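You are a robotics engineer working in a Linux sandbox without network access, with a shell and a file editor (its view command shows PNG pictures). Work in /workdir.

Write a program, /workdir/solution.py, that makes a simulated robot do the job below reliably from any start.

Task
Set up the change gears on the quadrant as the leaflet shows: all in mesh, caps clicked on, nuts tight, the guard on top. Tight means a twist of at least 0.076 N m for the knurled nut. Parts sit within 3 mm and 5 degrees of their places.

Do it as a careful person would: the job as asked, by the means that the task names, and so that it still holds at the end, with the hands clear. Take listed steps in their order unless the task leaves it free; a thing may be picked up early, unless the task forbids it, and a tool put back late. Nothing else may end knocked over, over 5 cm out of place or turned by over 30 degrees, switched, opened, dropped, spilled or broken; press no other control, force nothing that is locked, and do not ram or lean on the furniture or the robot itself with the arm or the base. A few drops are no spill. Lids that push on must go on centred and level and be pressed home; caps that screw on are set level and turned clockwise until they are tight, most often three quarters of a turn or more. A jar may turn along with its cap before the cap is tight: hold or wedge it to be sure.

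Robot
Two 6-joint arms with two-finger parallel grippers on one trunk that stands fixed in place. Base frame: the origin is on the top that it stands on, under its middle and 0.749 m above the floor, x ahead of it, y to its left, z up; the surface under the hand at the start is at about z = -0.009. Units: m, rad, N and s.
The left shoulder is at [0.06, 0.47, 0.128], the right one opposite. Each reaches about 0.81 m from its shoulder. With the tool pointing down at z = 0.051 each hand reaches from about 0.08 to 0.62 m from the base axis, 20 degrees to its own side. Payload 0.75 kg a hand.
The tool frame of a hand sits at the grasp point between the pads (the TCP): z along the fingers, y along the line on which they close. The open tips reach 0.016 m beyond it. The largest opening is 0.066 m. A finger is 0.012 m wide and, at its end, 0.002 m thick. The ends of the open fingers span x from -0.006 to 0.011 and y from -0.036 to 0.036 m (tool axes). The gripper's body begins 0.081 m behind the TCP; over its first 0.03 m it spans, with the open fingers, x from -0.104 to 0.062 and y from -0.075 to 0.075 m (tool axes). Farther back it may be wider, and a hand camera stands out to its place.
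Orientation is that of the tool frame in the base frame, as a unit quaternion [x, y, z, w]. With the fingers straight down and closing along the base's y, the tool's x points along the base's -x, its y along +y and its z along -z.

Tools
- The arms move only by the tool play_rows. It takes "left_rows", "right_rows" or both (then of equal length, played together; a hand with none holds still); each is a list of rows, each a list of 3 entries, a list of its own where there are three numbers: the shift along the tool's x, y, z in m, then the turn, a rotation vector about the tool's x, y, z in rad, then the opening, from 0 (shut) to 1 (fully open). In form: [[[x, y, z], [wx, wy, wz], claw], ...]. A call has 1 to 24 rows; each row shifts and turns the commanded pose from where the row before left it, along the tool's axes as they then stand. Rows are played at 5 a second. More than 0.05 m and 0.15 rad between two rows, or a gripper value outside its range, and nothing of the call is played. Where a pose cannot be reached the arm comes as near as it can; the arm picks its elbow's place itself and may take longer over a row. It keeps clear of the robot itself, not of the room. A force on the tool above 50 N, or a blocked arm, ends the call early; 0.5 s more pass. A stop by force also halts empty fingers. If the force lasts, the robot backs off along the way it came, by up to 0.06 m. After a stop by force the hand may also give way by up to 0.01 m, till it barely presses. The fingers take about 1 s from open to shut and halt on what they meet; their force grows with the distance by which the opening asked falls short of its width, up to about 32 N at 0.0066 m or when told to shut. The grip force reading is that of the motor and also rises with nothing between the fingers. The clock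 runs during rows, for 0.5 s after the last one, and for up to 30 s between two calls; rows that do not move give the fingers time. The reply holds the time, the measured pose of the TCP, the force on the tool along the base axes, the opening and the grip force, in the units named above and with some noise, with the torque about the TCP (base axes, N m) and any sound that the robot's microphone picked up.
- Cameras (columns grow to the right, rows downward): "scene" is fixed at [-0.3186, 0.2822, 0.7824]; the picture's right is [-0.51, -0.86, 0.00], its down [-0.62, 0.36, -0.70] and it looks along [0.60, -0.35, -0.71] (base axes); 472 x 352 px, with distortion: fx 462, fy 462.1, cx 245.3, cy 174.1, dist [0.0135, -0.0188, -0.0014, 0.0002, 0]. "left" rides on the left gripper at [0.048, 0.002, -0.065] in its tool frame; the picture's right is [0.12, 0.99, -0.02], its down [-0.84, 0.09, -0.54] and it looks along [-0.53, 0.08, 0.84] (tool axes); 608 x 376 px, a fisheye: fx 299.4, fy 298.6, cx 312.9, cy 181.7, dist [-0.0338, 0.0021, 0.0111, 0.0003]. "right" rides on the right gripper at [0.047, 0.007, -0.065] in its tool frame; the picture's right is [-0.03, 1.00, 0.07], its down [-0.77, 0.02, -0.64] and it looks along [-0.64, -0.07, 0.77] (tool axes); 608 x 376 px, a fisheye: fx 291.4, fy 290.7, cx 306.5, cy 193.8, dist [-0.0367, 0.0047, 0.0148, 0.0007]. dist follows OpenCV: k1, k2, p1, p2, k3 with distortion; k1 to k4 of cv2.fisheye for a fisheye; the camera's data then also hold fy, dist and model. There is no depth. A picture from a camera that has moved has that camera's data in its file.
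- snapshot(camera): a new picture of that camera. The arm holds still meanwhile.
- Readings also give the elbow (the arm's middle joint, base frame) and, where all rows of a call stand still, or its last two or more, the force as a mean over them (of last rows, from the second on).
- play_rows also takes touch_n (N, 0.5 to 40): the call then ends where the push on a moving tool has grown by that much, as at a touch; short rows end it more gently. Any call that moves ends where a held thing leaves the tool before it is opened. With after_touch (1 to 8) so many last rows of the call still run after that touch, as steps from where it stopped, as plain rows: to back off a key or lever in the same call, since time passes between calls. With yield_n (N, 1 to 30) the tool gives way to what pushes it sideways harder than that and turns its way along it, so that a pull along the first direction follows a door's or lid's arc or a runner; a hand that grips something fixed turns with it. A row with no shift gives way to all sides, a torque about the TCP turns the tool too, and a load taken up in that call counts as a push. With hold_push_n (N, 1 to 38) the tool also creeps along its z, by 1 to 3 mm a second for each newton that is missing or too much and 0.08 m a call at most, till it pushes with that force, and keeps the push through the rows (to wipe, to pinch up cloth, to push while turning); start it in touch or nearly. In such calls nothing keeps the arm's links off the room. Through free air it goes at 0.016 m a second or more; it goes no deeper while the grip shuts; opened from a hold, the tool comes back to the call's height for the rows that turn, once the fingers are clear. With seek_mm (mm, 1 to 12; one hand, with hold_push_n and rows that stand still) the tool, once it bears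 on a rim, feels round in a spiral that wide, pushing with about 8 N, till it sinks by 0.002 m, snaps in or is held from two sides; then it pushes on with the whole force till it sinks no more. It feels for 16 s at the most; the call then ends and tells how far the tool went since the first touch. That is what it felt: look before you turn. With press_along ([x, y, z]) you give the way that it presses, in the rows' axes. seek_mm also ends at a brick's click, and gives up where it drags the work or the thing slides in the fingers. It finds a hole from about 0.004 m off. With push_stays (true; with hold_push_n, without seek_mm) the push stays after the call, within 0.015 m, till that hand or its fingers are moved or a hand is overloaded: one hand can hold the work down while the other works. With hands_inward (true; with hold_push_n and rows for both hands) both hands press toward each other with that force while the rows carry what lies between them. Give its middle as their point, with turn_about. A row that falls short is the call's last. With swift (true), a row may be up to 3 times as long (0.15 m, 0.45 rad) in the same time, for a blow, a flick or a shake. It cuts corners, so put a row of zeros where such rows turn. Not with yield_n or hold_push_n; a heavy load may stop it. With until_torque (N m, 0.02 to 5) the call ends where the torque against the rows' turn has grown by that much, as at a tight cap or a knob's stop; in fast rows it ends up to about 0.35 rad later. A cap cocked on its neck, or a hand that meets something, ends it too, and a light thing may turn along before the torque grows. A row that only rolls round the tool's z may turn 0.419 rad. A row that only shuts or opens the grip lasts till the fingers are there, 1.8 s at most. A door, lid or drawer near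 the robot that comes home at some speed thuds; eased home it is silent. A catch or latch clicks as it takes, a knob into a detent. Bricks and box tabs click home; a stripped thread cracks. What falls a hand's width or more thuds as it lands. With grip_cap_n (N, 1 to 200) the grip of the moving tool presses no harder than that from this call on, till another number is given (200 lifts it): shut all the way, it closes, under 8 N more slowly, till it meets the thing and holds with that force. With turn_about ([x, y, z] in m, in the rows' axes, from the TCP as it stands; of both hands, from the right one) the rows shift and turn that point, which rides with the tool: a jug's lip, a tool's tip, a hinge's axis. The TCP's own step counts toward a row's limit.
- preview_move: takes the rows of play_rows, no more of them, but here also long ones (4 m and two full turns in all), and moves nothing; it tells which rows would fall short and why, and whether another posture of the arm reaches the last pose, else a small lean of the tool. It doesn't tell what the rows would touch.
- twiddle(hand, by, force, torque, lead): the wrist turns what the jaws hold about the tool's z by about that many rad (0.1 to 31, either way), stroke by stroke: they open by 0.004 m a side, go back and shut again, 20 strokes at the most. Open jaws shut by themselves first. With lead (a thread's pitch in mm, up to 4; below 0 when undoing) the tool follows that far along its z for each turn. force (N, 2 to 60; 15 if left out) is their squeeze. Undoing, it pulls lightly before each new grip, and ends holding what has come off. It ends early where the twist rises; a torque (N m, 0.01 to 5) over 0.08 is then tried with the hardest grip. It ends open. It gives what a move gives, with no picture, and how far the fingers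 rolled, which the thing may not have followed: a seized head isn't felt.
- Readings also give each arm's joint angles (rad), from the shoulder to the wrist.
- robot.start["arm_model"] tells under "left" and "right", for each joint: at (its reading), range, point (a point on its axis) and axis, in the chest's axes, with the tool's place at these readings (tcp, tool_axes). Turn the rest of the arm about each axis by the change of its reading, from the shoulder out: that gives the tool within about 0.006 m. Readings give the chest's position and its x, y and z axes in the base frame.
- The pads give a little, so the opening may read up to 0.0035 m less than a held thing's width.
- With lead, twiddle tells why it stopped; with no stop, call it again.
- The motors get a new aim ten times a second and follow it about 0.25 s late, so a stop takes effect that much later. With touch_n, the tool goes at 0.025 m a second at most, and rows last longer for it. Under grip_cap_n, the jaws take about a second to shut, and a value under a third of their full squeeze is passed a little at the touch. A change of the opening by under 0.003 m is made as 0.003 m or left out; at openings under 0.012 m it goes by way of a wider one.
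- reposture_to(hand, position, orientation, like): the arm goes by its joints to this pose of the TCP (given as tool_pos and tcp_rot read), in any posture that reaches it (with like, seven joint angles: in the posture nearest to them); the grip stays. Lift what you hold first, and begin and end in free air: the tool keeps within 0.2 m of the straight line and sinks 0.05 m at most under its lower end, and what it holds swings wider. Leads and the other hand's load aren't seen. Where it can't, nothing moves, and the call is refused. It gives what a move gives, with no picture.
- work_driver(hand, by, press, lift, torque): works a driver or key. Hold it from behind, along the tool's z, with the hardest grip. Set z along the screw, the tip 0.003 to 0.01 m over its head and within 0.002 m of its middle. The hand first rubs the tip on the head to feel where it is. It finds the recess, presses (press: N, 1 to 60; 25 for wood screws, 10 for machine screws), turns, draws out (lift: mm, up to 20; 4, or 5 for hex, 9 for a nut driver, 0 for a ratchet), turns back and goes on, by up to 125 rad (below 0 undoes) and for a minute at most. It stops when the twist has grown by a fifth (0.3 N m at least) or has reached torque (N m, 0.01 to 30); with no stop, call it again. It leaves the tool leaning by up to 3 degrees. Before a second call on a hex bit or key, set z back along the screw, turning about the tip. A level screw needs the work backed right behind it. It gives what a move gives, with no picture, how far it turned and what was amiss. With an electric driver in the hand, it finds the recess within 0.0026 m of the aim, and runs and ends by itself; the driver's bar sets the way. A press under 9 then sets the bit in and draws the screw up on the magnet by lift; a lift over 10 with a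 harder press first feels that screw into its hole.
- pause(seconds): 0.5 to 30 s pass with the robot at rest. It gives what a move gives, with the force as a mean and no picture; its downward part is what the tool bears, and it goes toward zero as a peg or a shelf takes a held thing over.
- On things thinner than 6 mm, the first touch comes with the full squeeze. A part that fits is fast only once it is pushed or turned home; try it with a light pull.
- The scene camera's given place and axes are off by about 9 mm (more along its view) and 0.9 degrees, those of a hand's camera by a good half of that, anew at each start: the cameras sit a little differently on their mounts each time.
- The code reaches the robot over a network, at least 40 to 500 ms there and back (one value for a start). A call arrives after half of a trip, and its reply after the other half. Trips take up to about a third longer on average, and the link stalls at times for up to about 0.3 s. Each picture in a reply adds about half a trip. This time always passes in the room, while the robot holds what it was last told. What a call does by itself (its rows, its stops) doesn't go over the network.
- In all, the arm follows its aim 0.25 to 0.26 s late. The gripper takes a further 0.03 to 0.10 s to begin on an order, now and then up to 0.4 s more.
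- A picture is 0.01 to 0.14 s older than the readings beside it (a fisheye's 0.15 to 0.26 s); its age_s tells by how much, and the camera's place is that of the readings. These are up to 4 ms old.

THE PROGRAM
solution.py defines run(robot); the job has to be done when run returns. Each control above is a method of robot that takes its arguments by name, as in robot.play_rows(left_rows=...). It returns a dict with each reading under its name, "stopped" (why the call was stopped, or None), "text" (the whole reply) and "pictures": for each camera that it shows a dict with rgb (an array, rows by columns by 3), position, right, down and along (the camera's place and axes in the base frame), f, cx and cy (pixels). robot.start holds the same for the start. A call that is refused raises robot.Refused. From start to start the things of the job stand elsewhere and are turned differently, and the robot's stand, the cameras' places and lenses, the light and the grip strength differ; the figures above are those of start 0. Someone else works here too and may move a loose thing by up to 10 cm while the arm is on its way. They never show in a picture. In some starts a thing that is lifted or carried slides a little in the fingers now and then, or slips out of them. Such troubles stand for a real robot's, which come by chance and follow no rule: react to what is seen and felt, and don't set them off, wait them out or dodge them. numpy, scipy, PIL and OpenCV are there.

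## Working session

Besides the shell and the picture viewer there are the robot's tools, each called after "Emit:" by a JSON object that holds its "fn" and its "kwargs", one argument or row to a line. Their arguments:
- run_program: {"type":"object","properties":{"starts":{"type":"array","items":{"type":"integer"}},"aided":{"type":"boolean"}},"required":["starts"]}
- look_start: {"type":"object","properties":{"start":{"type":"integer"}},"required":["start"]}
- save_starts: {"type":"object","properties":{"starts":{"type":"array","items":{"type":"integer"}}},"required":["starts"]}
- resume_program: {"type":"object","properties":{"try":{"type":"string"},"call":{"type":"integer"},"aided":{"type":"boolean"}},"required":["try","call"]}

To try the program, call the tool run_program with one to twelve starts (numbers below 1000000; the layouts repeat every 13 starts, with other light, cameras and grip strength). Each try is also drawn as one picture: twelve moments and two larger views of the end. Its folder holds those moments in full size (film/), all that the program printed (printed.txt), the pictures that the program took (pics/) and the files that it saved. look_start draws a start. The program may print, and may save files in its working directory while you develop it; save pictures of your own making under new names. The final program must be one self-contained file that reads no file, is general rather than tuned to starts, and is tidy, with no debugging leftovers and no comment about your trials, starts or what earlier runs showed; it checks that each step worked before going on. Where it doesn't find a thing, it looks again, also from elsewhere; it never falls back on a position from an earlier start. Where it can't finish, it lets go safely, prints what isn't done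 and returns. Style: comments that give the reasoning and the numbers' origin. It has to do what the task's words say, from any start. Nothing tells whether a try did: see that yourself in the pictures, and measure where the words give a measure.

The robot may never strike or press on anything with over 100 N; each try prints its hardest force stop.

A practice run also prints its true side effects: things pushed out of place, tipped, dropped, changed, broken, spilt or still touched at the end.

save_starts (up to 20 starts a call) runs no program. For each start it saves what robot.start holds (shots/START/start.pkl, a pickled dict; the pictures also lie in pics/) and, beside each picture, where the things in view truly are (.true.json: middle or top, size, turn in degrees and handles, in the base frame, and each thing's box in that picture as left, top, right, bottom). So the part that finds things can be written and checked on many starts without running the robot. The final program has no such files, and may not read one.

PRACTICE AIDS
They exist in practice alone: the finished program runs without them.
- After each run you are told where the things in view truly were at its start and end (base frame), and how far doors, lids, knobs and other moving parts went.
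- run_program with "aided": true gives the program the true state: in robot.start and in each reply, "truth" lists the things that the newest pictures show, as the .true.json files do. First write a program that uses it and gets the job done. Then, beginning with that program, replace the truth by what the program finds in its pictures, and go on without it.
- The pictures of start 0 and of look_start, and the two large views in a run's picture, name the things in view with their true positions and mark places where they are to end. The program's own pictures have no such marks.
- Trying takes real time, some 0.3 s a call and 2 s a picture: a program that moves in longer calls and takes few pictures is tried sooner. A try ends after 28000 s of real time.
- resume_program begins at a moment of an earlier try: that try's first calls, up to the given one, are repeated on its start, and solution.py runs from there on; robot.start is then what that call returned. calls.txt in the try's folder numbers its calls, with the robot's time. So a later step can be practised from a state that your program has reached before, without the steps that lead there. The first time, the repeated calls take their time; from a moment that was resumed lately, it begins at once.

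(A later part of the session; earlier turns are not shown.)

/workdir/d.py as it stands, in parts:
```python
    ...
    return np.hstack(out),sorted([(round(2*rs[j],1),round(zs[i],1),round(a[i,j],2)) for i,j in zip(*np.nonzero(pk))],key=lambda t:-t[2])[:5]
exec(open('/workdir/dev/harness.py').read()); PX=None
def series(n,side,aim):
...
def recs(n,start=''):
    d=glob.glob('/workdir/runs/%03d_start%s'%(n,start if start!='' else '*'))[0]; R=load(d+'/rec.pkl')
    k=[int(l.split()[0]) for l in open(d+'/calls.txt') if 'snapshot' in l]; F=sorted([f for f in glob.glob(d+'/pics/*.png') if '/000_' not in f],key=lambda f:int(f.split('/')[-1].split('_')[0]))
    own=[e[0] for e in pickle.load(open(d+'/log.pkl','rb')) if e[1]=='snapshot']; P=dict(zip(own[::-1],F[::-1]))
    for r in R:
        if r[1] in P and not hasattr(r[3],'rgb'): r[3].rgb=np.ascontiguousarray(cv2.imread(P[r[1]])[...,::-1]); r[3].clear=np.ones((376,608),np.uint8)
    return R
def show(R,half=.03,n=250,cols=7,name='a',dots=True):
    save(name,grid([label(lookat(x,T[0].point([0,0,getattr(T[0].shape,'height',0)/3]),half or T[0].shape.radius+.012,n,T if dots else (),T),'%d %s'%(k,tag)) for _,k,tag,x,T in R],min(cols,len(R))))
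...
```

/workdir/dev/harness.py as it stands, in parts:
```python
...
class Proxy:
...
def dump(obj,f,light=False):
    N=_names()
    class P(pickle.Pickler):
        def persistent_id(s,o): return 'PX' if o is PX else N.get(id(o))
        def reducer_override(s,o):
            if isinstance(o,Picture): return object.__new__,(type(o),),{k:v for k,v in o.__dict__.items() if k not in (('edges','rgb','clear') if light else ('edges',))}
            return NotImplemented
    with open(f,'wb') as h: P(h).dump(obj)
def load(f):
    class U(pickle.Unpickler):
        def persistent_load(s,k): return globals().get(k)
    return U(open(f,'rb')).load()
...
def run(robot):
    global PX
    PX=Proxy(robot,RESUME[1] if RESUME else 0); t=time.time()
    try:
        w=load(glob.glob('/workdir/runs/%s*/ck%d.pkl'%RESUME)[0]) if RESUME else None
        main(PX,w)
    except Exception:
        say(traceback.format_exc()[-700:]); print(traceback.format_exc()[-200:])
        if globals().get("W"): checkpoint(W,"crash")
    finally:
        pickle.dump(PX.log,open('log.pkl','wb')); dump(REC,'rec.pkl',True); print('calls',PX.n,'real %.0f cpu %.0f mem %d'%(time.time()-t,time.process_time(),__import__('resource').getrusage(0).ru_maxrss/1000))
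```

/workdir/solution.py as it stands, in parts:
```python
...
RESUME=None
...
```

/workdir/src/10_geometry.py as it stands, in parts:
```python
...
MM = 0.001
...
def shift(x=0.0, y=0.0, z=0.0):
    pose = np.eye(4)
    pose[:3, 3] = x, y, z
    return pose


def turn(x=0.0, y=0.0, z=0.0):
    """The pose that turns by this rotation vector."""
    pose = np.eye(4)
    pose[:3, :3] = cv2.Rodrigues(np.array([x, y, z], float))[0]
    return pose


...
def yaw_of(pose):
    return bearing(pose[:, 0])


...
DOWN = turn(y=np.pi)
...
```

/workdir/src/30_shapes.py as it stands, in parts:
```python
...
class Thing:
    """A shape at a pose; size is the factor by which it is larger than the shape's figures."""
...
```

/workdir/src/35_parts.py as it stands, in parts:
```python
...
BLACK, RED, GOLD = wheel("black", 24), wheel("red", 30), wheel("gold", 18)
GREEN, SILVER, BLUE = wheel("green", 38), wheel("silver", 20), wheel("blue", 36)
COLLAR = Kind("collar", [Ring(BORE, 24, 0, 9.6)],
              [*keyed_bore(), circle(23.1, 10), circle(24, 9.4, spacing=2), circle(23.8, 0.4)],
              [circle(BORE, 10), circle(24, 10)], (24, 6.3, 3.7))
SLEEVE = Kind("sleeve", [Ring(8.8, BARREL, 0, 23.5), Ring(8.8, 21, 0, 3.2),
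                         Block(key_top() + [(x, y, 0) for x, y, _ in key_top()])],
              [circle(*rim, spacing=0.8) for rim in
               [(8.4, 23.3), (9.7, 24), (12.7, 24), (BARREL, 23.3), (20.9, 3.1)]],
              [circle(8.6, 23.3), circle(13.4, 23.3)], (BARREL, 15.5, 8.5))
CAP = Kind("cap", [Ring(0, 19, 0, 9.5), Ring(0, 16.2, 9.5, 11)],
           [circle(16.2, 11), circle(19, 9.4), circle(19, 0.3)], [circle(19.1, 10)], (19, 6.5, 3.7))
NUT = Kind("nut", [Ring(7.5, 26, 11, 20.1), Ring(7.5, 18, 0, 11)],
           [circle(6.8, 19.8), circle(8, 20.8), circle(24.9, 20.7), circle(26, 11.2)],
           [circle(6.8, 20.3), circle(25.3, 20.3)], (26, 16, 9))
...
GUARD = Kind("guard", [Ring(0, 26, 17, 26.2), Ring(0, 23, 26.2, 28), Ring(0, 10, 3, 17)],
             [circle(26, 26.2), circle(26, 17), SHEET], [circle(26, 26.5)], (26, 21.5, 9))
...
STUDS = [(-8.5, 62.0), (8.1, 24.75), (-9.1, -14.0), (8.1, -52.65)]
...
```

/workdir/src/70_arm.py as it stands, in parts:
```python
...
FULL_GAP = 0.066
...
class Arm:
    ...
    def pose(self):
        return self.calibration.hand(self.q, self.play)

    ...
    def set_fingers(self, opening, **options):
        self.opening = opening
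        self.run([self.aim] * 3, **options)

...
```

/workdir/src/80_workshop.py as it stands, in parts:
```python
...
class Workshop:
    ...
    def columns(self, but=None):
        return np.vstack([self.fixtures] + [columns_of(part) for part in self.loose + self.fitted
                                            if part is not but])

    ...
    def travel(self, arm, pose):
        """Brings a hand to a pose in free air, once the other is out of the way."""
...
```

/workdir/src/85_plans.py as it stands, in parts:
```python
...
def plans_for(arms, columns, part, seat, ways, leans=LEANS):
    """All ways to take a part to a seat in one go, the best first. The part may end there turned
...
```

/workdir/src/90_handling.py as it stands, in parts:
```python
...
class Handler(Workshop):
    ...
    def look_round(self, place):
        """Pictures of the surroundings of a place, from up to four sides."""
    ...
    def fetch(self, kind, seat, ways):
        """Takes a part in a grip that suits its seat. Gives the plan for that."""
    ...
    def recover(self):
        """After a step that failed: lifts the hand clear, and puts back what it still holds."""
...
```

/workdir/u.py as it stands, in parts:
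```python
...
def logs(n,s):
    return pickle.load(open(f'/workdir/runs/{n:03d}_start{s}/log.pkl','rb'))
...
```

Emit:
{"fn": "run_program", "kwargs": {
  "starts": [48,51,45,40,41],
  "aided": true
}}

```text
start 48: the program ran to its end; ended at 2744 s after 1483 calls; force stops 0; side effects: none; picture: runs/028_start48/film.png
truly, at the start (base frame, m): black change wheel middle [0.454, -0.244, -0.004], turned 55.0 degrees; red change wheel middle [0.253, -0.24, -0.004], turned -157.0 degrees; gold change wheel middle [0.343, 0.084, -0.004], turned -24.0 degrees; green change wheel middle [0.3, 0.318, -0.004], turned -157.0 degrees; silver change wheel middle [0.12, 0.108, -0.004], turned 126.0 degrees; blue change wheel middle [0.127, 0.317, -0.004], turned -86.0 degrees; keyed sleeve middle [0.04, -0.333, 0.003], turned 13.0 degrees; keyed sleeve middle [0.332, -0.237, 0.003], turned -165.0 degrees; keyed sleeve middle [0.156, -0.21, 0.003], turned 66.0 degrees; keyed sleeve middle [0.044, -0.27, 0.003], turned 164.0 degrees; spacing collar middle [0.384, 0.157, -0.004], turned 140.0 degrees; spacing collar middle [0.338, -0.152, -0.004], turned -160.0 degrees; gear guard middle [0.431, -0.083, 0.005], turned -88.0 degrees; knurled nut middle [0.049, -0.123, 0.001], turned 106.0 degrees; retaining cap middle [0.089, -0.217, -0.003], turned 94.0 degrees; knurled nut middle [0.142, -0.111, 0.001], turned 38.0 degrees
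truly, at the end (base frame, m): black change wheel middle [0.256, 0.034, 0.014], turned -119.0 degrees; red change wheel middle [0.267, -0.004, 0.014], turned -117.0 degrees; green change wheel middle [0.256, -0.08, 0.014], turned 49.0 degrees; silver change wheel middle [0.268, -0.004, 0.024], turned -114.0 degrees; blue change wheel middle [0.245, -0.04, 0.024], turned -3.0 degrees; keyed sleeve middle [0.245, -0.04, 0.017], turned -3.0 degrees; keyed sleeve middle [0.257, 0.034, 0.017], turned -118.0 degrees; keyed sleeve middle [0.256, -0.08, 0.017], turned 49.0 degrees; spacing collar middle [0.256, 0.034, 0.024], turned -118.0 degrees; spacing collar middle [0.256, -0.08, 0.024], turned 45.0 degrees; gear guard middle [0.256, -0.027, 0.068], turned -98.0 degrees; knurled nut middle [0.256, -0.08, 0.04], turned -96.0 degrees; retaining cap middle [0.245, -0.04, 0.035], turned 78.0 degrees; knurled nut middle [0.256, 0.035, 0.04], turned 90.0 degrees; retaining cap middle [0.267, -0.004, 0.035], turned -159.0 degrees; clipboard middle [0.478, -0.54, 0.001], turned -109.0 degrees
sleeve on stud 1: the sleeve is not where it was
sleeve on stud 4: the sleeve is not where it was
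nut on stud 4: stopped in row 9 (right hand): the held thing left the tool; the commanded pose is now the measured one
DONE
calls 1483 real 2560 cpu 194 mem 496

start 51: the program ran to its end; ended at 2189 s after 1302 calls; force stops 0; side effects: none; picture: runs/028_start51/film.png
truly, at the start (base frame, m): black change wheel middle [0.169, 0.203, 0.005], turned -106.0 degrees; red change wheel middle [0.201, -0.572, 0.005], turned 121.0 degrees; gold change wheel middle [0.382, 0.124, 0.005], turned -123.0 degrees; green change wheel middle [0.436, -0.326, 0.005], turned 24.0 degrees; silver change wheel middle [0.288, -0.401, 0.005], turned 82.0 degrees; blue change wheel middle [0.143, 0.09, 0.005], turned 160.0 degrees; keyed sleeve middle [0.347, -0.295, 0.012], turned -119.0 degrees; keyed sleeve middle [0.249, -0.275, 0.012], turned 69.0 degrees; keyed sleeve middle [0.187, -0.123, 0.012], turned -116.0 degrees; keyed sleeve middle [0.171, -0.391, 0.012], turned -58.0 degrees; spacing collar middle [0.404, 0.223, 0.005], turned -147.0 degrees; spacing collar middle [0.247, 0.046, 0.005], turned 111.0 degrees; gear guard middle [0.376, -0.14, 0.014], turned -105.0 degrees; knurled nut middle [0.372, -0.389, 0.01], turned -180.0 degrees; retaining cap middle [0.292, 0.12, 0.005], turned -168.0 degrees; knurled nut middle [-0.004, -0.265, 0.01], turned -139.0 degrees
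truly, at the end (base frame, m): black change wheel middle [0.248, -0.045, 0.023], turned -53.0 degrees; red change wheel middle [0.263, -0.083, 0.023], turned 71.0 degrees; green change wheel middle [0.26, -0.161, 0.023], turned -51.0 degrees; silver change wheel middle [0.263, -0.083, 0.033], turned 71.0 degrees; blue change wheel middle [0.245, -0.121, 0.033], turned -114.0 degrees; keyed sleeve middle [0.244, -0.121, 0.026], turned -117.0 degrees; spacing collar middle [0.261, -0.16, 0.033], turned -54.0 degrees; spacing collar middle [0.248, -0.045, 0.033], turned -53.0 degrees; gear guard middle [0.254, -0.108, 0.078], turned -92.0 degrees; knurled nut middle [0.26, -0.161, 0.049], turned 120.0 degrees; retaining cap middle [0.244, -0.121, 0.044], turned 140.0 degrees; knurled nut middle [0.248, -0.045, 0.049], turned 83.0 degrees; retaining cap middle [0.263, -0.083, 0.044], turned -6.0 degrees; clipboard middle [0.537, -0.59, 0.009], turned -105.0 degrees; calculator middle [0.602, 0.376, 0.009], turned -89.0 degrees
red wheel on stud 2: stopped in row 21 (right hand): the held thing left the tool; the commanded pose is now the measured one
DONE
calls 1302 real 2109 cpu 163 mem 464

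start 45: the program ran to its end; ended at 2780 s after 1981 calls; force stops 0; side effects: none; picture: runs/028_start45/film.png
truly, at the start (base frame, m): black change wheel middle [0.032, 0.089, -0.004], turned -148.0 degrees; red change wheel middle [0.152, 0.128, -0.004], turned -105.0 degrees; gold change wheel middle [0.048, 0.165, -0.004], turned 135.0 degrees; green change wheel middle [0.37, 0.331, -0.004], turned -81.0 degrees; silver change wheel middle [0.368, -0.081, -0.004], turned 40.0 degrees; blue change wheel middle [0.333, 0.415, -0.004], turned 96.0 degrees; keyed sleeve middle [0.25, -0.251, 0.003], turned -88.0 degrees; keyed sleeve middle [0.169, -0.263, 0.003], turned -148.0 degrees; keyed sleeve middle [0.137, -0.095, 0.003], turned -103.0 degrees; keyed sleeve middle [0.282, -0.146, 0.003], turned 92.0 degrees; spacing collar middle [0.278, 0.485, -0.004], turned -31.0 degrees; spacing collar middle [0.261, -0.068, -0.004], turned 179.0 degrees; gear guard middle [0.406, 0.123, 0.005], turned -76.0 degrees; knurled nut middle [0.21, -0.085, 0.001], turned 24.0 degrees; retaining cap middle [0.347, -0.019, -0.004], turned -117.0 degrees; knurled nut middle [0.323, -0.117, 0.001], turned -90.0 degrees
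truly, at the end (base frame, m): black change wheel middle [0.241, 0.159, 0.014], turned -76.0 degrees; red change wheel middle [0.262, 0.125, 0.03], turned -136.0 degrees; gold change wheel middle [0.048, 0.165, -0.004], turned 135.0 degrees; green change wheel middle [0.37, 0.331, -0.004], turned -81.0 degrees; silver change wheel middle [0.368, -0.081, -0.004], turned 40.0 degrees; blue change wheel middle [0.333, 0.415, -0.004], turned 96.0 degrees; keyed sleeve middle [0.244, 0.082, 0.017], turned -104.0 degrees; keyed sleeve middle [0.263, 0.045, 0.017], turned -111.0 degrees; keyed sleeve middle [0.241, 0.159, 0.017], turned -73.0 degrees; keyed sleeve middle [0.26, 0.122, 0.017], turned -125.0 degrees; spacing collar middle [0.278, 0.485, -0.004], turned -31.0 degrees; spacing collar middle [0.261, -0.068, -0.004], turned 179.0 degrees; gear guard middle [0.406, 0.123, 0.005], turned -76.0 degrees; knurled nut middle [0.21, -0.085, 0.001], turned 24.0 degrees; retaining cap middle [0.347, -0.019, -0.004], turned -117.0 degrees; knurled nut middle [0.323, -0.117, 0.001], turned -90.0 degrees
red wheel on stud 2: stopped in row 3 (left hand): the held thing left the tool; the commanded pose is now the measured one
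red wheel on stud 2: the red wheel is not where it was
red wheel on stud 2: the red wheel is not where it was
red wheel on stud 2: the red wheel is not where it was
red wheel on stud 2: the red wheel is not where it was
red wheel on stud 2: the red wheel is not where it was
red wheel on stud 2: the red wheel is not where it was
red wheel on stud 2: the red wheel is not where it was
red wheel on stud 2: the red wheel is not where it was
red wheel on stud 2: the red wheel is not where it was
point(w)
                                ~~~~~~~~~~~^^^^^^
  File "solution.py", line 2132, in carry_out
    raise Trouble("ten tries of a step failed")
<run_path>.Trouble: ten tries of a step failed

calls 1981 real 2480 cpu 364 mem 509

start 40: the program ran to its end; ended at 2033 s after 1250 calls; force stops 0; side effects: none; picture: runs/028_start40/film.png
truly, at the start (base frame, m): black change wheel middle [0.336, 0.115, 0.001], turned -55.0 degrees; red change wheel middle [0.049, 0.2, 0.001], turned -119.0 degrees; gold change wheel middle [0.217, 0.301, 0.001], turned -174.0 degrees; green change wheel middle [0.229, 0.095, 0.001], turned 118.0 degrees; silver change wheel middle [0.086, -0.033, 0.001], turned 177.0 degrees; blue change wheel middle [0.119, 0.24, 0.001], turned -176.0 degrees; keyed sleeve middle [0.328, -0.244, 0.007], turned 170.0 degrees; keyed sleeve middle [0.384, -0.327, 0.007], turned 73.0 degrees; keyed sleeve middle [0.253, -0.226, 0.007], turned -88.0 degrees; keyed sleeve middle [0.301, -0.323, 0.007], turned 91.0 degrees; spacing collar middle [0.266, -0.274, 0.001], turned 167.0 degrees; spacing collar middle [0.414, -0.264, 0.001], turned -137.0 degrees; gear guard middle [0.394, -0.034, 0.009], turned -72.0 degrees; knurled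 nut middle [0.354, -0.483, 0.006], turned -179.0 degrees; retaining cap middle [0.13, 0.013, 0.001], turned -23.0 degrees; knurled nut middle [0.082, -0.158, 0.006], turned 107.0 degrees
truly, at the end (base frame, m): black change wheel middle [0.222, -0.016, 0.018], turned -99.0 degrees; red change wheel middle [0.247, -0.047, 0.018], turned -128.0 degrees; green change wheel middle [0.266, -0.119, 0.018], turned -126.0 degrees; silver change wheel middle [0.247, -0.047, 0.028], turned -129.0 degrees; blue change wheel middle [0.24, -0.087, 0.028], turned -127.0 degrees; keyed sleeve middle [0.247, -0.047, 0.021], turned -129.0 degrees; keyed sleeve middle [0.265, -0.119, 0.021], turned -128.0 degrees; keyed sleeve middle [0.223, -0.016, 0.021], turned -102.0 degrees; keyed sleeve middle [0.24, -0.087, 0.021], turned -126.0 degrees; spacing collar middle [0.223, -0.016, 0.028], turned -100.0 degrees; gear guard middle [0.245, -0.072, 0.071], turned -76.0 degrees; knurled nut middle [0.265, -0.12, 0.043], turned -149.0 degrees; retaining cap middle [0.247, -0.047, 0.038], turned -48.0 degrees; knurled nut middle [0.223, -0.016, 0.043], turned 55.0 degrees; retaining cap middle [0.24, -0.088, 0.038], turned -67.0 degrees; calculator middle [0.363, 0.463, 0.005], turned -75.0 degrees
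DONE
calls 1250 real 2004 cpu 143 mem 494

start 41: the program ran to its end; ended at 1936 s after 1255 calls; force stops 0; side effects: none; picture: runs/028_start41/film.png
truly, at the start (base frame, m): black change wheel middle [0.071, -0.326, 0.003], turned -129.0 degrees; red change wheel middle [0.321, 0.058, 0.003], turned 14.0 degrees; gold change wheel middle [0.134, -0.174, 0.003], turned 159.0 degrees; green change wheel middle [0.146, 0.197, 0.003], turned -137.0 degrees; silver change wheel middle [0.36, 0.154, 0.003], turned -8.0 degrees; blue change wheel middle [0.156, 0.063, 0.003], turned 175.0 degrees; keyed sleeve middle [0.352, -0.39, 0.01], turned -90.0 degrees; keyed sleeve middle [0.168, -0.111, 0.01], turned 18.0 degrees; keyed sleeve middle [0.287, -0.177, 0.01], turned 153.0 degrees; keyed sleeve middle [0.247, -0.212, 0.01], turned 177.0 degrees; spacing collar middle [0.236, 0.176, 0.003], turned -100.0 degrees; spacing collar middle [0.178, -0.234, 0.003], turned -103.0 degrees; gear guard middle [0.383, -0.113, 0.012], turned -101.0 degrees; knurled nut middle [0.264, -0.339, 0.009], turned 170.0 degrees; retaining cap middle [0.413, 0.221, 0.004], turned 120.0 degrees; knurled nut middle [0.328, -0.017, 0.009], turned -94.0 degrees
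truly, at the end (base frame, m): black change wheel middle [0.227, -0.002, 0.021], turned -95.0 degrees; red change wheel middle [0.241, -0.038, 0.021], turned -126.0 degrees; green change wheel middle [0.237, -0.114, 0.021], turned -109.0 degrees; silver change wheel middle [0.241, -0.038, 0.03], turned -123.0 degrees; blue change wheel middle [0.222, -0.076, 0.03], turned -88.0 degrees; keyed sleeve middle [0.237, -0.114, 0.024], turned -111.0 degrees; keyed sleeve middle [0.227, -0.002, 0.024], turned -95.0 degrees; spacing collar middle [0.227, -0.002, 0.03], turned -96.0 degrees; spacing collar middle [0.237, -0.114, 0.03], turned -111.0 degrees; gear guard middle [0.232, -0.062, 0.074], turned -93.0 degrees; knurled nut middle [0.237, -0.114, 0.046], turned -73.0 degrees; retaining cap middle [0.241, -0.039, 0.041], turned 67.0 degrees; knurled nut middle [0.227, -0.002, 0.046], turned 3.0 degrees; retaining cap middle [0.222, -0.075, 0.041], turned -79.0 degrees; clipboard middle [0.522, -0.568, 0.008], turned -98.0 degrees; calculator middle [0.559, 0.458, 0.008], turned -94.0 degrees
DONE
calls 1255 real 1983 cpu 165 mem 478
```

```bash
cd /workdir && cat tl && for s in 48 51 45; do echo == $s; grep -n -B7 -A9 -m1 "TROUBLE stopped" runs/028_start$s/trace.txt | cut -c1-230; done
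```

```text
#!/bin/bash
# usage: tl run start from to
/workdir/tr $1 $2 | awk -v a=$3 -v b=$4 '$1+0>=a && $1+0<=b' | grep -v preview | cut -c1-${5:-130}
== 48
986-1395   settle 0 [-0.04 -0.38  0.81 -0.    0.   -0.  ]
987-1397 stroke 2.58 [-1.06 -0.3  22.72] 24.2
988-1400 stud 0.49 0.49 [-0.03 -0.04  1.17  0.   -0.   -0.  ]
989-1402   settle 0 [-1.22  0.88  0.7  -0.    0.   -0.  ]
990-1404   settle 1 [-0.1  -0.76 -1.3  -0.    0.   -0.  ]
991-1406  ! play_rows stopped in row 9 (right hand): the held thing left the tool; the commanded pose is now the measured one
992-1406 stroke -0.92 [-19.22  10.08  20.68] 0.0
993:1406 TROUBLE stopped in row 9 (right hand): the held thing left the tool; the commanded pose is now the measured one
994-1406 CHECKPOINT trouble t=2603
995-1413 stud 0.61 0.61 [ 0.03  0.1   0.86 -0.    0.    0.  ]
996-1415 stud 0.44 0.44 [-0.05 -0.04  0.99  0.   -0.   -0.  ]
997-1417   settle 0 [-0.5   0.49  1.14 -0.    0.   -0.  ]
998-1419  ! play_rows stopped in row 9 (right hand): the torque grew by the amount asked; the commanded pose is now the measured one
999-1419 stroke -1.25 [-2.79 -0.69 21.73] 24.2
1000-1422 stud 0.42 0.42 [-0.01 -0.09  1.11  0.   -0.   -0.  ]
1001-1424   settle 0 [ -0.69  -5.05  -6.18 -22.93   9.44 -19.67]
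1002-1426   settle 1 [ 0.62 -0.79 -0.4  -0.    0.   -0.  ]
== 51
467-466 turn 0.88 0.24
468-468 examine red wheel 0.66
469-470   settle 0 [ 0.14  0.38 -0.48 -0.   -0.    0.  ]
470-473 examine red wheel 0.56
471-474 shut 48.04 46.8
472-476 held 0.5 0.5 [-0.08  0.03 -0.37 -0.08 -0.51 -2.41]
473-479  ! play_rows stopped in row 21 (right hand): the held thing left the tool; the commanded pose is now the measured one
474:479 TROUBLE stopped in row 21 (right hand): the held thing left the tool; the commanded pose is now the measured one
475-479 CHECKPOINT trouble t=755
476-486 key 0.38 2.0
477-508 stock [('silver wheel', array([ 0.29, -0.4 ]), np.float64(0.71)), ('green wheel', array([ 0.44, -0.33]), np.float64(0.68)), ('red wheel', array([ 0.36, -0.29]), np.float64(0.65)), ('nut', array([ 0.37, -0.39]), np.float64(
478-509 PLAN red wheel right 0.58 lean 0.0 [ 0.36 -0.29] [ 0.27 -0.09  0.02]
479-514 examine red wheel 0.64
480-514 turn 0.74 -0.27
481-516 examine red wheel 0.62
482-518   settle 0 [-0.03  0.15 -0.24 -0.    0.    0.  ]
483-521 examine red wheel 0.6
== 45
378-444 turn 0.83 0.07
379-446 examine red wheel 0.73
380-448   settle 0 [-0.04  0.14 -0.16  0.   -0.   -0.  ]
381-451 examine red wheel 0.66
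382-452 shut 48.02 47.3
383-454 held 0.61 0.61 [-0.06  0.04 -0.32  0.32  0.52 -1.04]
384-459  ! play_rows stopped in row 3 (left hand): the held thing left the tool; the commanded pose is now the measured one
385:459 TROUBLE stopped in row 3 (left hand): the held thing left the tool; the commanded pose is now the measured one
386-459 CHECKPOINT trouble t=665
387-466 stud 0.03 0.05 [ -0.03  -0.01  12.9   -0.     0.   -68.49]
388-470 key 0.03 -20.0
389-476 key 0.01 -20.0
390-480 key 0.06 -162.0
391-486 key 0.06 -162.0
392-492 key 0.06 -162.0
393-496 key 0.03 -162.0
394-517 stock [('cap', array([ 0.35, -0.02]), np.float64(0.73)), ('cap', array([0.14, 0.08]), np.float64(0.71)), ('guard', array([0.41, 0.12]), np.float64(0.5))]
```

View /workdir/runs/028_start45/film.png

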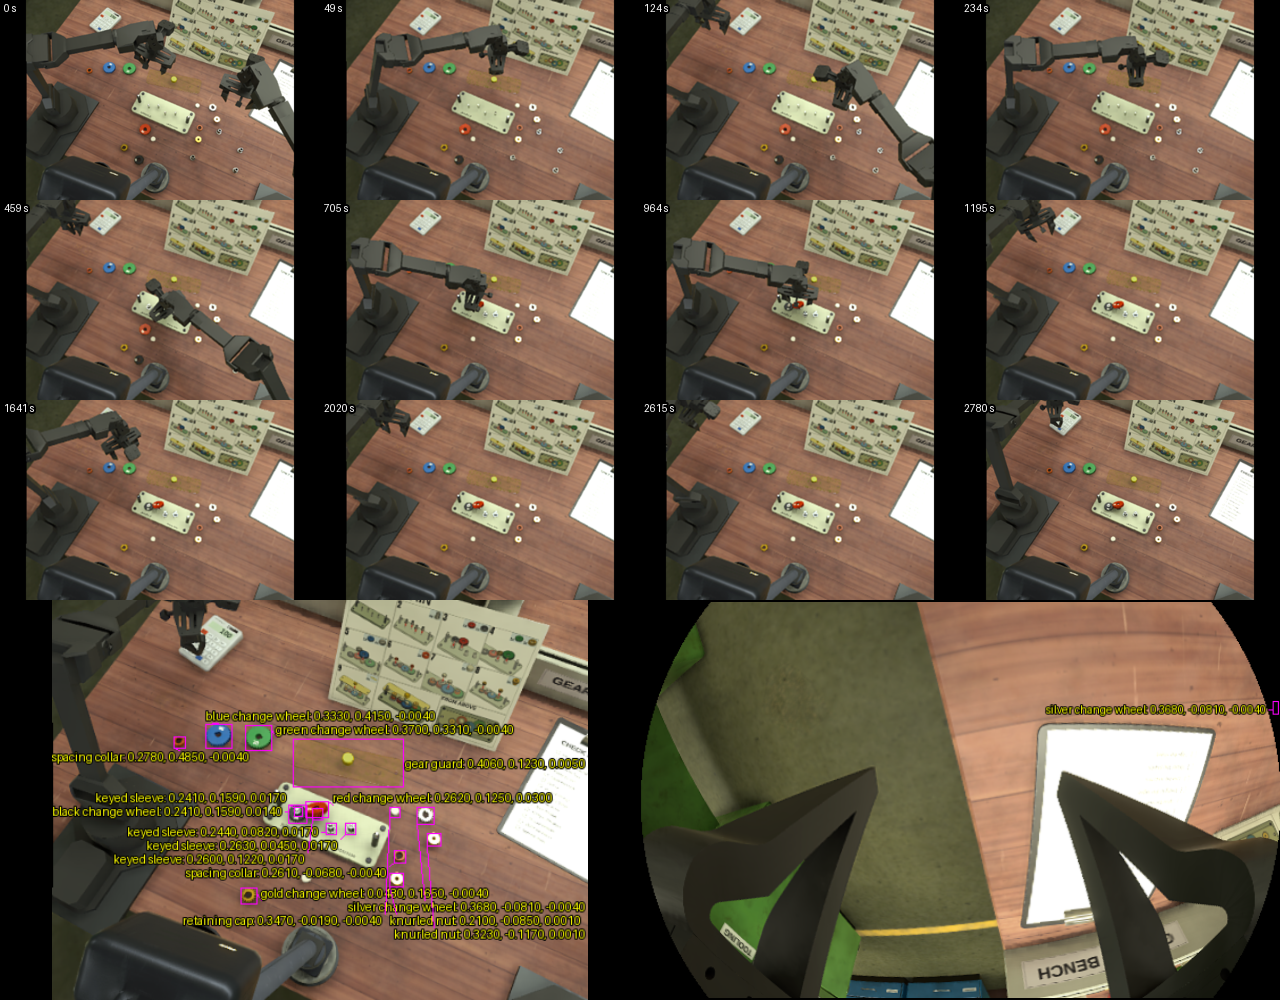

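```bash
cd /workdir && cat slides.py; ./tl 28 45 452 470 150; cat > /tmp/a.py <<'E'
exec(open('d.py').read())
R=recs(28,45)
R=[r for r in R if 450<r[0]<500]
show(R,half=.045,n=300,cols=4,dots=False)
for k,name,kw,r in logs(28,45):
    if 452<=k<=462 and name=='play_rows': print(k,r['time_s'],len(kw['left_rows']),r['left_tool_pos'],r['left_finger_gap'],r['left_grasp_force'],r['left_wrist_force'],r.get('heard'))
for r in R[:4]: print(r[0],[u for u in r[3].truth if 'red' in u['name']])
E
python /tmp/a.py
```

```text
# true and believed change of each held part's place in the hand since it was taken
import sys
exec(open('d.py').read())
for n in map(int,sys.argv[1:]):
  for d in sorted(glob.glob('runs/%03d_start*'%n)):
    R=load(d+'/rec.pkl'); mid=lambda t:t.point([0,0,t.shape.height/2])
    def T(r):
        c=[u for u in (r[3].truth or []) if KN.get(u['name']) is r[4][0].shape]
        c=[u for u in c if norm(np.array(u['centre'])-mid(r[4][0]))<.03]
        return min(c,key=lambda u:norm(np.array(u['centre'])-mid(r[4][0]))) if c else None
    E=[(mid(r[4][0]),T(r)['centre']) for r in R if r[2]=='ex' and T(r)]
    A=np.array([e[1]+[1] for e in E]); B=np.array([e[0] for e in E]); X=np.linalg.lstsq(A[:,[0,1,3]],B-A[:,:3],rcond=None)[0]
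    out=[]; N=0
    for r in R:
        t=r[4][0]; u=T(r); H=inv(r[3].hand.pose)
        if r[2]=='ex': g0=apply(H,mid(t)); k0=r[0]
        if r[2]=='held' and u:
            c=np.array(u['centre']); c=c+np.r_[c[:2],1]@X; a=(apply(H,c)-g0)*1000; b=(apply(H,mid(t))-g0)*1000; N+=1
            if max(norm(a[[0,2]]),norm(b[[0,2]]))>2 or u['tilt']>3 or tilt_of(t.pose)>3*DEG: out.append('%d%s(%.0f,%.0f,%d°|%.0f,%.0f,%.0f°)'%(r[0],t.shape.name[:3],a[0],a[2],u['tilt'],b[0],b[2],tilt_of(t.pose)/DEG))
    print(d[5:],N,*out[:14])
452 shut 48.02 47.3
454 held 0.61 0.61 [-0.06 0.04 -0.32 0.32 0.52 -1.04]
459 ! play_rows stopped in row 3 (left hand): the held thing left the tool; the commanded pose is now the measured one
459 TROUBLE stopped in row 3 (left hand): the held thing left the tool; the commanded pose is now the measured one
459 CHECKPOINT trouble t=665
466 stud 0.03 0.05 [-0.03 -0.01 12.9 -0. 0. -68.49]
470 key 0.03 -20.0
452 653.2 3 [0.1579, 0.1318, 0.01] 0.0473 32.3 [0.7, 0.7, 4.1] None
453 655.2 7 [0.1579, 0.1313, 0.0489] 0.0473 33.2 [0.0, -0.6, -7.4] None
456 658.2 6 [0.1579, 0.132, 0.0699] 0.0473 32.9 [0.8, -0.9, -6.9] None
457 660.4 8 [0.2626, 0.1249, 0.0717] 0.0473 32.9 [-4.4, 7.6, -2.0] None
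458 662.4 7 [0.2631, 0.1246, 0.0644] 0.0473 32.4 [0.7, -0.7, 1.3] None
459 665.0 3 [0.2657, 0.1271, 0.0647] 0.0 25.5 [-0.9, 0.2, -0.9] None
460 666.4 3 [0.2657, 0.1271, 0.0647] 0.0081 0.1 [-0.3, 0.8, -0.6] None
461 668.5 7 [0.2667, 0.125, 0.0856] 0.0081 0.1 [0.2, -1.3, -4.8] None
451 [{'name': 'red change wheel', 'centre': [0.152, 0.128, -0.004], 'size': [0.048, 0.048, 0.01], 'yaw': -105.0, 'tilt': 0, 'foot_top_z': [-0.009, 0.001]}]
454 [{'name': 'red change wheel', 'centre': [0.152, 0.128, 0.035], 'size': [0.048, 0.048, 0.01], 'yaw': -105.0, 'tilt': 0, 'foot_top_z': [0.03, 0.04]}]
466 [{'name': 'red change wheel', 'centre': [0.262, 0.125, 0.03], 'size': [0.048, 0.048, 0.01], 'yaw': -136.0, 'tilt': 38, 'foot_top_z': [0.011, 0.049]}]
470 [{'name': 'red change wheel', 'centre': [0.262, 0.125, 0.03], 'size': [0.048, 0.048, 0.01], 'yaw': -136.0, 'tilt': 38, 'foot_top_z': [0.011, 0.049]}]
```

View /workdir/v/a.png

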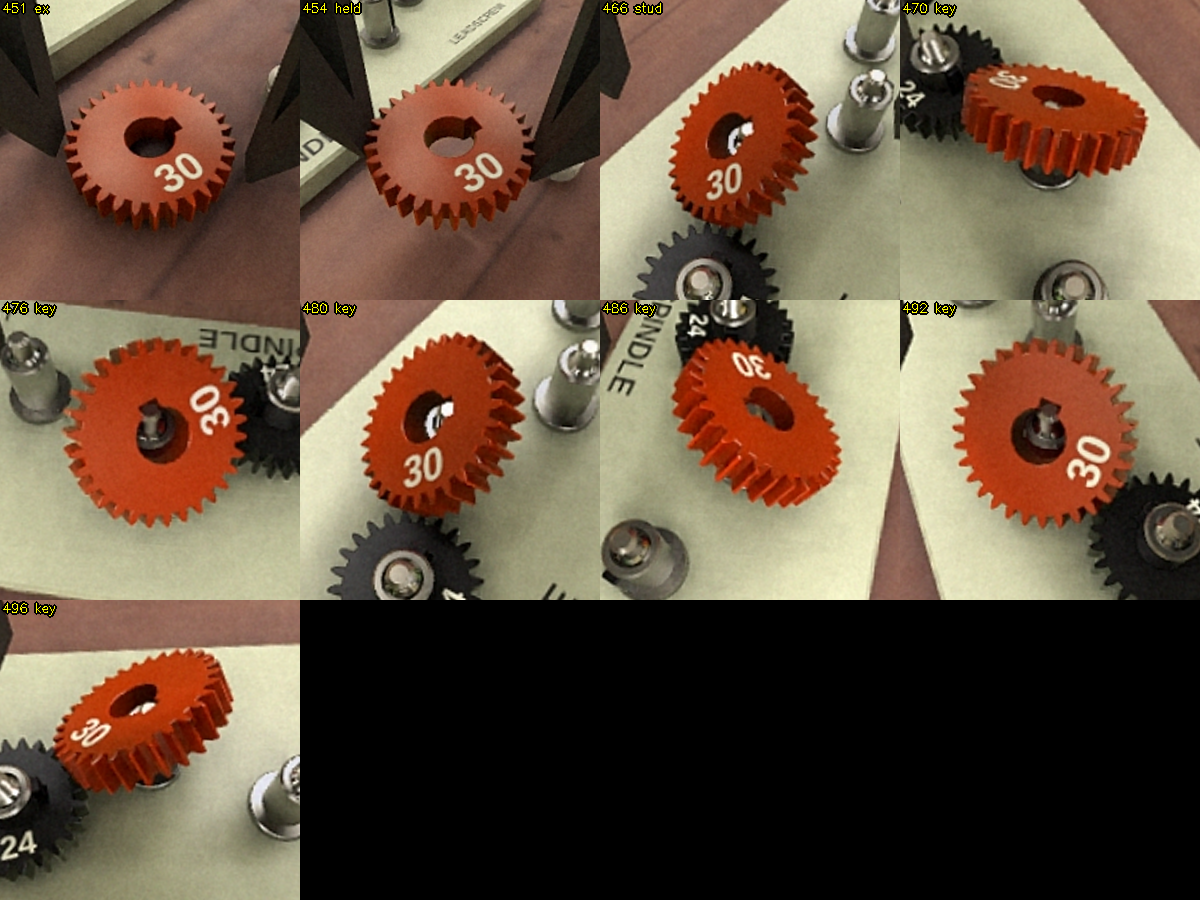

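```bash
cd /workdir && cat > /tmp/a.py <<'E'
exec(open('d.py').read())
for n in (24,25,26,28):
  for d in sorted(glob.glob('runs/%03d_start*'%n)):
    out=[]; name=None
    for l in open(d+'/trace.txt'):
        a=l.replace('[',' ').replace(']',' ').split()
        if len(a)>2 and a[1]=='PLAN': name=a[2]
        if len(a)>2 and a[1]=='shut': k=0
        if len(a)>9 and a[1]=='held':
            k+=1
            if float(a[6])>1.3: out.append('%s%s#%d:%.1f'%(a[0],name,k,float(a[6])))
        if 'TROUBLE' in l and 'left the tool' in l: out.append('%s DROP %s'%(a[0],name))
    print(d[5:],*out)
for n,s in ((24,6),(28,51),(28,45)):
    L=[e for e in logs(n,s) if e[1]=='play_rows']
    i=[j for j,e in enumerate(L) if 'left the tool' in str(e[3]['stopped'])][0]
    side='left' if 'left_rows' in L[i][2] else 'right'
    print(n,s)
    for k,_,kw,r in L[i-5:i+2]: print(' ',k,r['time_s'],len(kw[side+'_rows']),r[side+'_tool_pos'],r[side+'_finger_gap'],r.get('heard'))
E
python /tmp/a.py
```

```text
024_start0
024_start3 220sleeve#1:3.0
024_start4
024_start6 169sleeve#1:1.6 440 DROP black
025_start1
025_start2 551green#2:3.4 726collar#2:3.1
025_start5
025_start7 237sleeve#1:3.4
025_start8 642green#2:4.2
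026_start10 686green#3:2.6 779blue#2:3.5 1010nut#2:3.0
026_start11 1116guard#2:1.7
026_start12
026_start7 887cap#3:1.5
026_start9
028_start40 1010nut#3:2.1 1117nut#2:1.5
028_start41
028_start45 459 DROP red
028_start48 1239nut#3:2.1 1406 DROP nut
028_start51 180sleeve#3:2.0 325sleeve#2:7.9 479 DROP red 584gold#2:1.6 1281guard#2:4.2
24 6
  433 749.1 3 [0.0399, 0.0968, 0.0097] 0.0471 None
  435 751.2 3 [0.0395, 0.097, 0.0095] 0.0377 None
  436 753.3 7 [0.0385, 0.0952, 0.0497] 0.0377 None
  438 756.6 8 [0.038, 0.0942, 0.1385] 0.0377 None
  439 760.4 15 [0.2649, 0.2438, 0.1432] 0.0377 None
  440 765.7 23 [0.2684, 0.2447, 0.1379] 0.0 thud
  441 767.3 3 [0.2682, 0.2445, 0.1379] 0.0081 None
28 51
  471 739.7 3 [0.2074, -0.5721, 0.0225] 0.0559 None
  472 741.1 3 [0.207, -0.5721, 0.0181] 0.0559 None
  474 743.4 3 [0.2071, -0.5719, 0.0177] 0.0468 None
  475 745.6 7 [0.2066, -0.5696, 0.058] 0.0468 None
  478 749.5 7 [0.2069, -0.5695, 0.0784] 0.0468 None
  479 755.0 24 [0.3509, -0.2485, 0.0804] 0.0 None
  480 756.6 3 [0.3509, -0.2485, 0.0804] 0.0081 None
28 45
  452 653.2 3 [0.1579, 0.1318, 0.01] 0.0473 None
  453 655.2 7 [0.1579, 0.1313, 0.0489] 0.0473 None
  456 658.2 6 [0.1579, 0.132, 0.0699] 0.0473 None
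  457 660.4 8 [0.2626, 0.1249, 0.0717] 0.0473 None
  458 662.4 7 [0.2631, 0.1246, 0.0644] 0.0473 None
  459 665.0 3 [0.2657, 0.1271, 0.0647] 0.0 None
  460 666.4 3 [0.2657, 0.1271, 0.0647] 0.0081 None
```

```bash
cd /workdir && grep -h "STEP\|CHECKP" runs/028_start41/trace.txt | tr '\n' ';' | cut -c1-900; echo; grep -h "STEP" runs/028_start40/trace.txt | tr '\n' ';'; cat > dev/drops.py <<'E'
def main(robot,w):
    global W
    W=w; rng=np.random.default_rng(RESUME[1]); out=[]
    for kind,stud,off,h in DROPS:
        try:
            seat=w.quadrant.pose@shift(*(np.r_[STUDS[stud],h]+np.r_[off,0])*MM)
            arm=w.fetch(kind,seat,2*(kind is GUARD)).arm
            pl=plans_for([arm],w.columns(),Thing(kind,w.taken_at@arm.grip,w.size),seat,2*(kind is GUARD))[0]
            H=shift(*seat[:3,3])@turn(z=yaw_of(pl.seat@pl.hand)+np.pi)@DOWN@turn(y=rng.uniform(-.3,.3)*(kind is not GUARD))
            H=shift(*(seat[:3,3]-(H@arm.grip)[:3,3]))@H
            w.travel(arm,H); arm.load=None; arm.set_fingers(FULL_GAP)
            shots=w.look_round(seat[:2,3])
            dump((kind,seat[:2,3],shots,w),'drop%d.pkl'%len(out)); out.append(1)
            print(kind.name,len(shots),{(tuple(u['centre']),u['tilt']) for x in shots for u in x.truth if KN.get(u['name']) is kind})
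        except Trouble as t:
            print(kind.name,t); w.recover()
KN={'red change wheel':RED,'keyed sleeve':SLEEVE,'spacing collar':COLLAR,'knurled nut':NUT,'black change wheel':BLACK,'gold change wheel':GOLD,'green change wheel':GREEN,'silver change wheel':SILVER,'blue change wheel':BLUE,'retaining cap':CAP,'gear guard':GUARD}
if RESUME[0].endswith('41'): DROPS=[(CAP,1,(4,0),60),(NUT,0,(0,4),62),(COLLAR,3,(9,0),60),(CAP,2,(-5,2),75),(NUT,3,(3,-4),62),(COLLAR,0,(10,0),70),(SILVER,1,(10,0),62),(BLUE,2,(-16,0),64),(GUARD,2,(20,20),95)]
else: DROPS=[(SLEEVE,2,(3,0),58),(SLEEVE,3,(-4,0),60),(CAP,3,(20,-20),70),(NUT,3,(80,-20),70),(BLACK,0,(-10,5),60),(GOLD,2,(12,0),60),(GREEN,3,(-16,-5),60)]
E
```

```text
138 CHECKPOINT  t=155;138 STEP sleeve on stud 1;203 CHECKPOINT  t=274;203 STEP sleeve on stud 2;249 CHECKPOINT  t=330;249 STEP sleeve on stud 3;302 CHECKPOINT  t=400;302 STEP sleeve on stud 4;353 CHECKPOINT  t=467;353 STEP black wheel on stud 1;405 CHECKPOINT  t=538;405 STEP red wheel on stud 2;460 CHECKPOINT  t=616;460 STEP gold wheel on stud 3;513 CHECKPOINT  t=691;513 STEP green wheel on stud 4;568 CHECKPOINT  t=772;568 STEP silver wheel on stud 2;634 CHECKPOINT  t=882;634 STEP blue wheel on stud 3;718 CHECKPOINT  t=1021;718 STEP collar on stud 1;775 CHECKPOINT  t=1104;775 STEP collar on stud 4;831 CHECKPOINT  t=1185;831 STEP cap on stud 2;894 CHECKPOINT  t=1284;894 STEP cap on stud 3;952 CHECKPOINT  t=1370;952 STEP nut on stud 1;1078 CHECKPOINT  t=1613;1078 STEP nut on stud 4;1179 CHECKPOINT  t=1807;1179 STEP guard on the posts;1251 CHECKPOINT  t=1928;

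138 STEP sleeve on stud 1;193 STEP sleeve on stud 2;243 STEP sleeve on stud 3;308 STEP sleeve on stud 4;367 STEP black wheel on stud 1;423 STEP red wheel on stud 2;483 STEP gold wheel on stud 3;547 STEP green wheel on stud 4;650 STEP silver wheel on stud 2;704 STEP blue wheel on stud 3;757 STEP collar on stud 1;807 STEP collar on stud 4;851 STEP cap on stud 2;908 STEP cap on stud 3;972 STEP nut on stud 1;1095 STEP nut on stud 4;1202 STEP guard on the posts;
```

```bash
cd /workdir && python - <<'E'
s=open('dev/harness.py').read()
s=s.replace("""    global PX
    PX=Proxy(robot,RESUME[1]""","""    global PX,RESUME
    if isinstance(RESUME,list):
        RESUME=min(RESUME,key=lambda r:abs([e[3]['time_s'] for e in pickle.load(open(glob.glob('/workdir/runs/%s*/log.pkl'%r[0])[0],'rb')) if e[0]<=r[1] and 'time_s' in e[3]][-1]-robot.start['time_s']))
    PX=Proxy(robot,RESUME[1]""")
open('dev/harness.py','w').write(s)
s=open('dev/drops.py').read()
s=s.replace("if RESUME[0].endswith('41'): DROPS=","DROPS1=").replace("else: DROPS=","DROPS2=").replace("in DROPS:","in DROPS1 if RESUME[0].endswith('41') else DROPS2:")
open('dev/drops.py','w').write(s)
E
cat > mk <<'E'
#!/bin/bash
# usage: mk experiment.py [run call]...
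cd /workdir; f=$1; shift; r=""; while [ -n "$1" ]; do r="$r('$1',$2),"; shift; shift; done
(cat src/[0-9]*.py dev/harness.py; if [ -n "$r" ]; then echo "RESUME=[$r]"; else echo RESUME=None; fi; cat $f) > solution.py; python -m py_compile solution.py
E
./mk dev/drops.py 028_start41 568 028_start40 243
```

```text
(no output)
```

Emit:
{"fn": "resume_program", "kwargs": {
  "try": "028_start41",
  "call": 568,
  "aided": true
}}

```text
start 41: the program ran to its end; ended at 1391 s after 392 calls; force stops 0; side effects: none; picture: runs/029_start41/film.png
truly, at the start (base frame, m): black change wheel middle [0.071, -0.326, 0.003], turned -129.0 degrees; red change wheel middle [0.321, 0.058, 0.003], turned 14.0 degrees; gold change wheel middle [0.134, -0.174, 0.003], turned 159.0 degrees; green change wheel middle [0.146, 0.197, 0.003], turned -137.0 degrees; silver change wheel middle [0.36, 0.154, 0.003], turned -8.0 degrees; blue change wheel middle [0.156, 0.063, 0.003], turned 175.0 degrees; keyed sleeve middle [0.352, -0.39, 0.01], turned -90.0 degrees; keyed sleeve middle [0.168, -0.111, 0.01], turned 18.0 degrees; keyed sleeve middle [0.287, -0.177, 0.01], turned 153.0 degrees; keyed sleeve middle [0.247, -0.212, 0.01], turned 177.0 degrees; spacing collar middle [0.236, 0.176, 0.003], turned -100.0 degrees; spacing collar middle [0.178, -0.234, 0.003], turned -103.0 degrees; gear guard middle [0.383, -0.113, 0.012], turned -101.0 degrees; knurled nut middle [0.264, -0.339, 0.009], turned 170.0 degrees; retaining cap middle [0.413, 0.221, 0.004], turned 120.0 degrees; knurled nut middle [0.328, -0.017, 0.009], turned -94.0 degrees
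truly, at the end (base frame, m): 
cap a pose is out of the left reach
nut 4 {((0.231, 0.026, 0.031), 102), ((0.264, -0.339, 0.009), 0)}
collar 4 {((0.329, -0.106, 0.01), 90), ((0.236, 0.176, 0.003), 0)}
cap 4 {((0.296, 0.004, 0.007), 90)}
nut 4 {((0.245, -0.217, 0.01), 68), ((0.231, 0.026, 0.031), 102)}
collar 4 {((0.329, -0.106, 0.01), 90), ((0.318, 0.009, 0.003), 0)}
silver wheel 4 set()
blue wheel 4 set()
guard 4 set()
calls 960 real 482 cpu 33 mem 171
```

Emit:
{"fn": "resume_program", "kwargs": {
  "try": "028_start40",
  "call": 243,
  "aided": true
}}

```text
start 40: the program ran to its end; ended at 830 s after 294 calls; force stops 0; side effects: none; picture: runs/030_start40/film.png
truly, at the start (base frame, m): black change wheel middle [0.336, 0.115, 0.001], turned -55.0 degrees; red change wheel middle [0.049, 0.2, 0.001], turned -119.0 degrees; gold change wheel middle [0.217, 0.301, 0.001], turned -174.0 degrees; green change wheel middle [0.229, 0.095, 0.001], turned 118.0 degrees; silver change wheel middle [0.086, -0.033, 0.001], turned 177.0 degrees; blue change wheel middle [0.119, 0.24, 0.001], turned -176.0 degrees; keyed sleeve middle [0.328, -0.244, 0.007], turned 170.0 degrees; keyed sleeve middle [0.384, -0.327, 0.007], turned 73.0 degrees; keyed sleeve middle [0.253, -0.226, 0.007], turned -88.0 degrees; keyed sleeve middle [0.301, -0.323, 0.007], turned 91.0 degrees; spacing collar middle [0.266, -0.274, 0.001], turned 167.0 degrees; spacing collar middle [0.414, -0.264, 0.001], turned -137.0 degrees; gear guard middle [0.394, -0.034, 0.009], turned -72.0 degrees; knurled nut middle [0.354, -0.483, 0.006], turned -179.0 degrees; retaining cap middle [0.13, 0.013, 0.001], turned -23.0 degrees; knurled nut middle [0.082, -0.158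, 0.006], turned 107.0 degrees
truly, at the end (base frame, m): 
sleeve 4 {((0.384, -0.327, 0.007), 0), ((0.223, -0.016, 0.021), 0), ((0.247, -0.047, 0.021), 0), ((0.229, -0.061, 0.018), 100)}
sleeve 4 {((0.223, -0.016, 0.021), 0), ((0.244, -0.142, 0.018), 100), ((0.247, -0.047, 0.021), 0), ((0.229, -0.061, 0.018), 100)}
cap 4 {((0.13, 0.013, 0.001), 0)}
nut 4 set()
black wheel 4 set()
gold wheel 4 set()
green wheel 4 set()
calls 537 real 333 cpu 27 mem 169
```

```bash
cd /workdir; ls runs | tail -3
```

```text
028_start51
029_start41
030_start40
```

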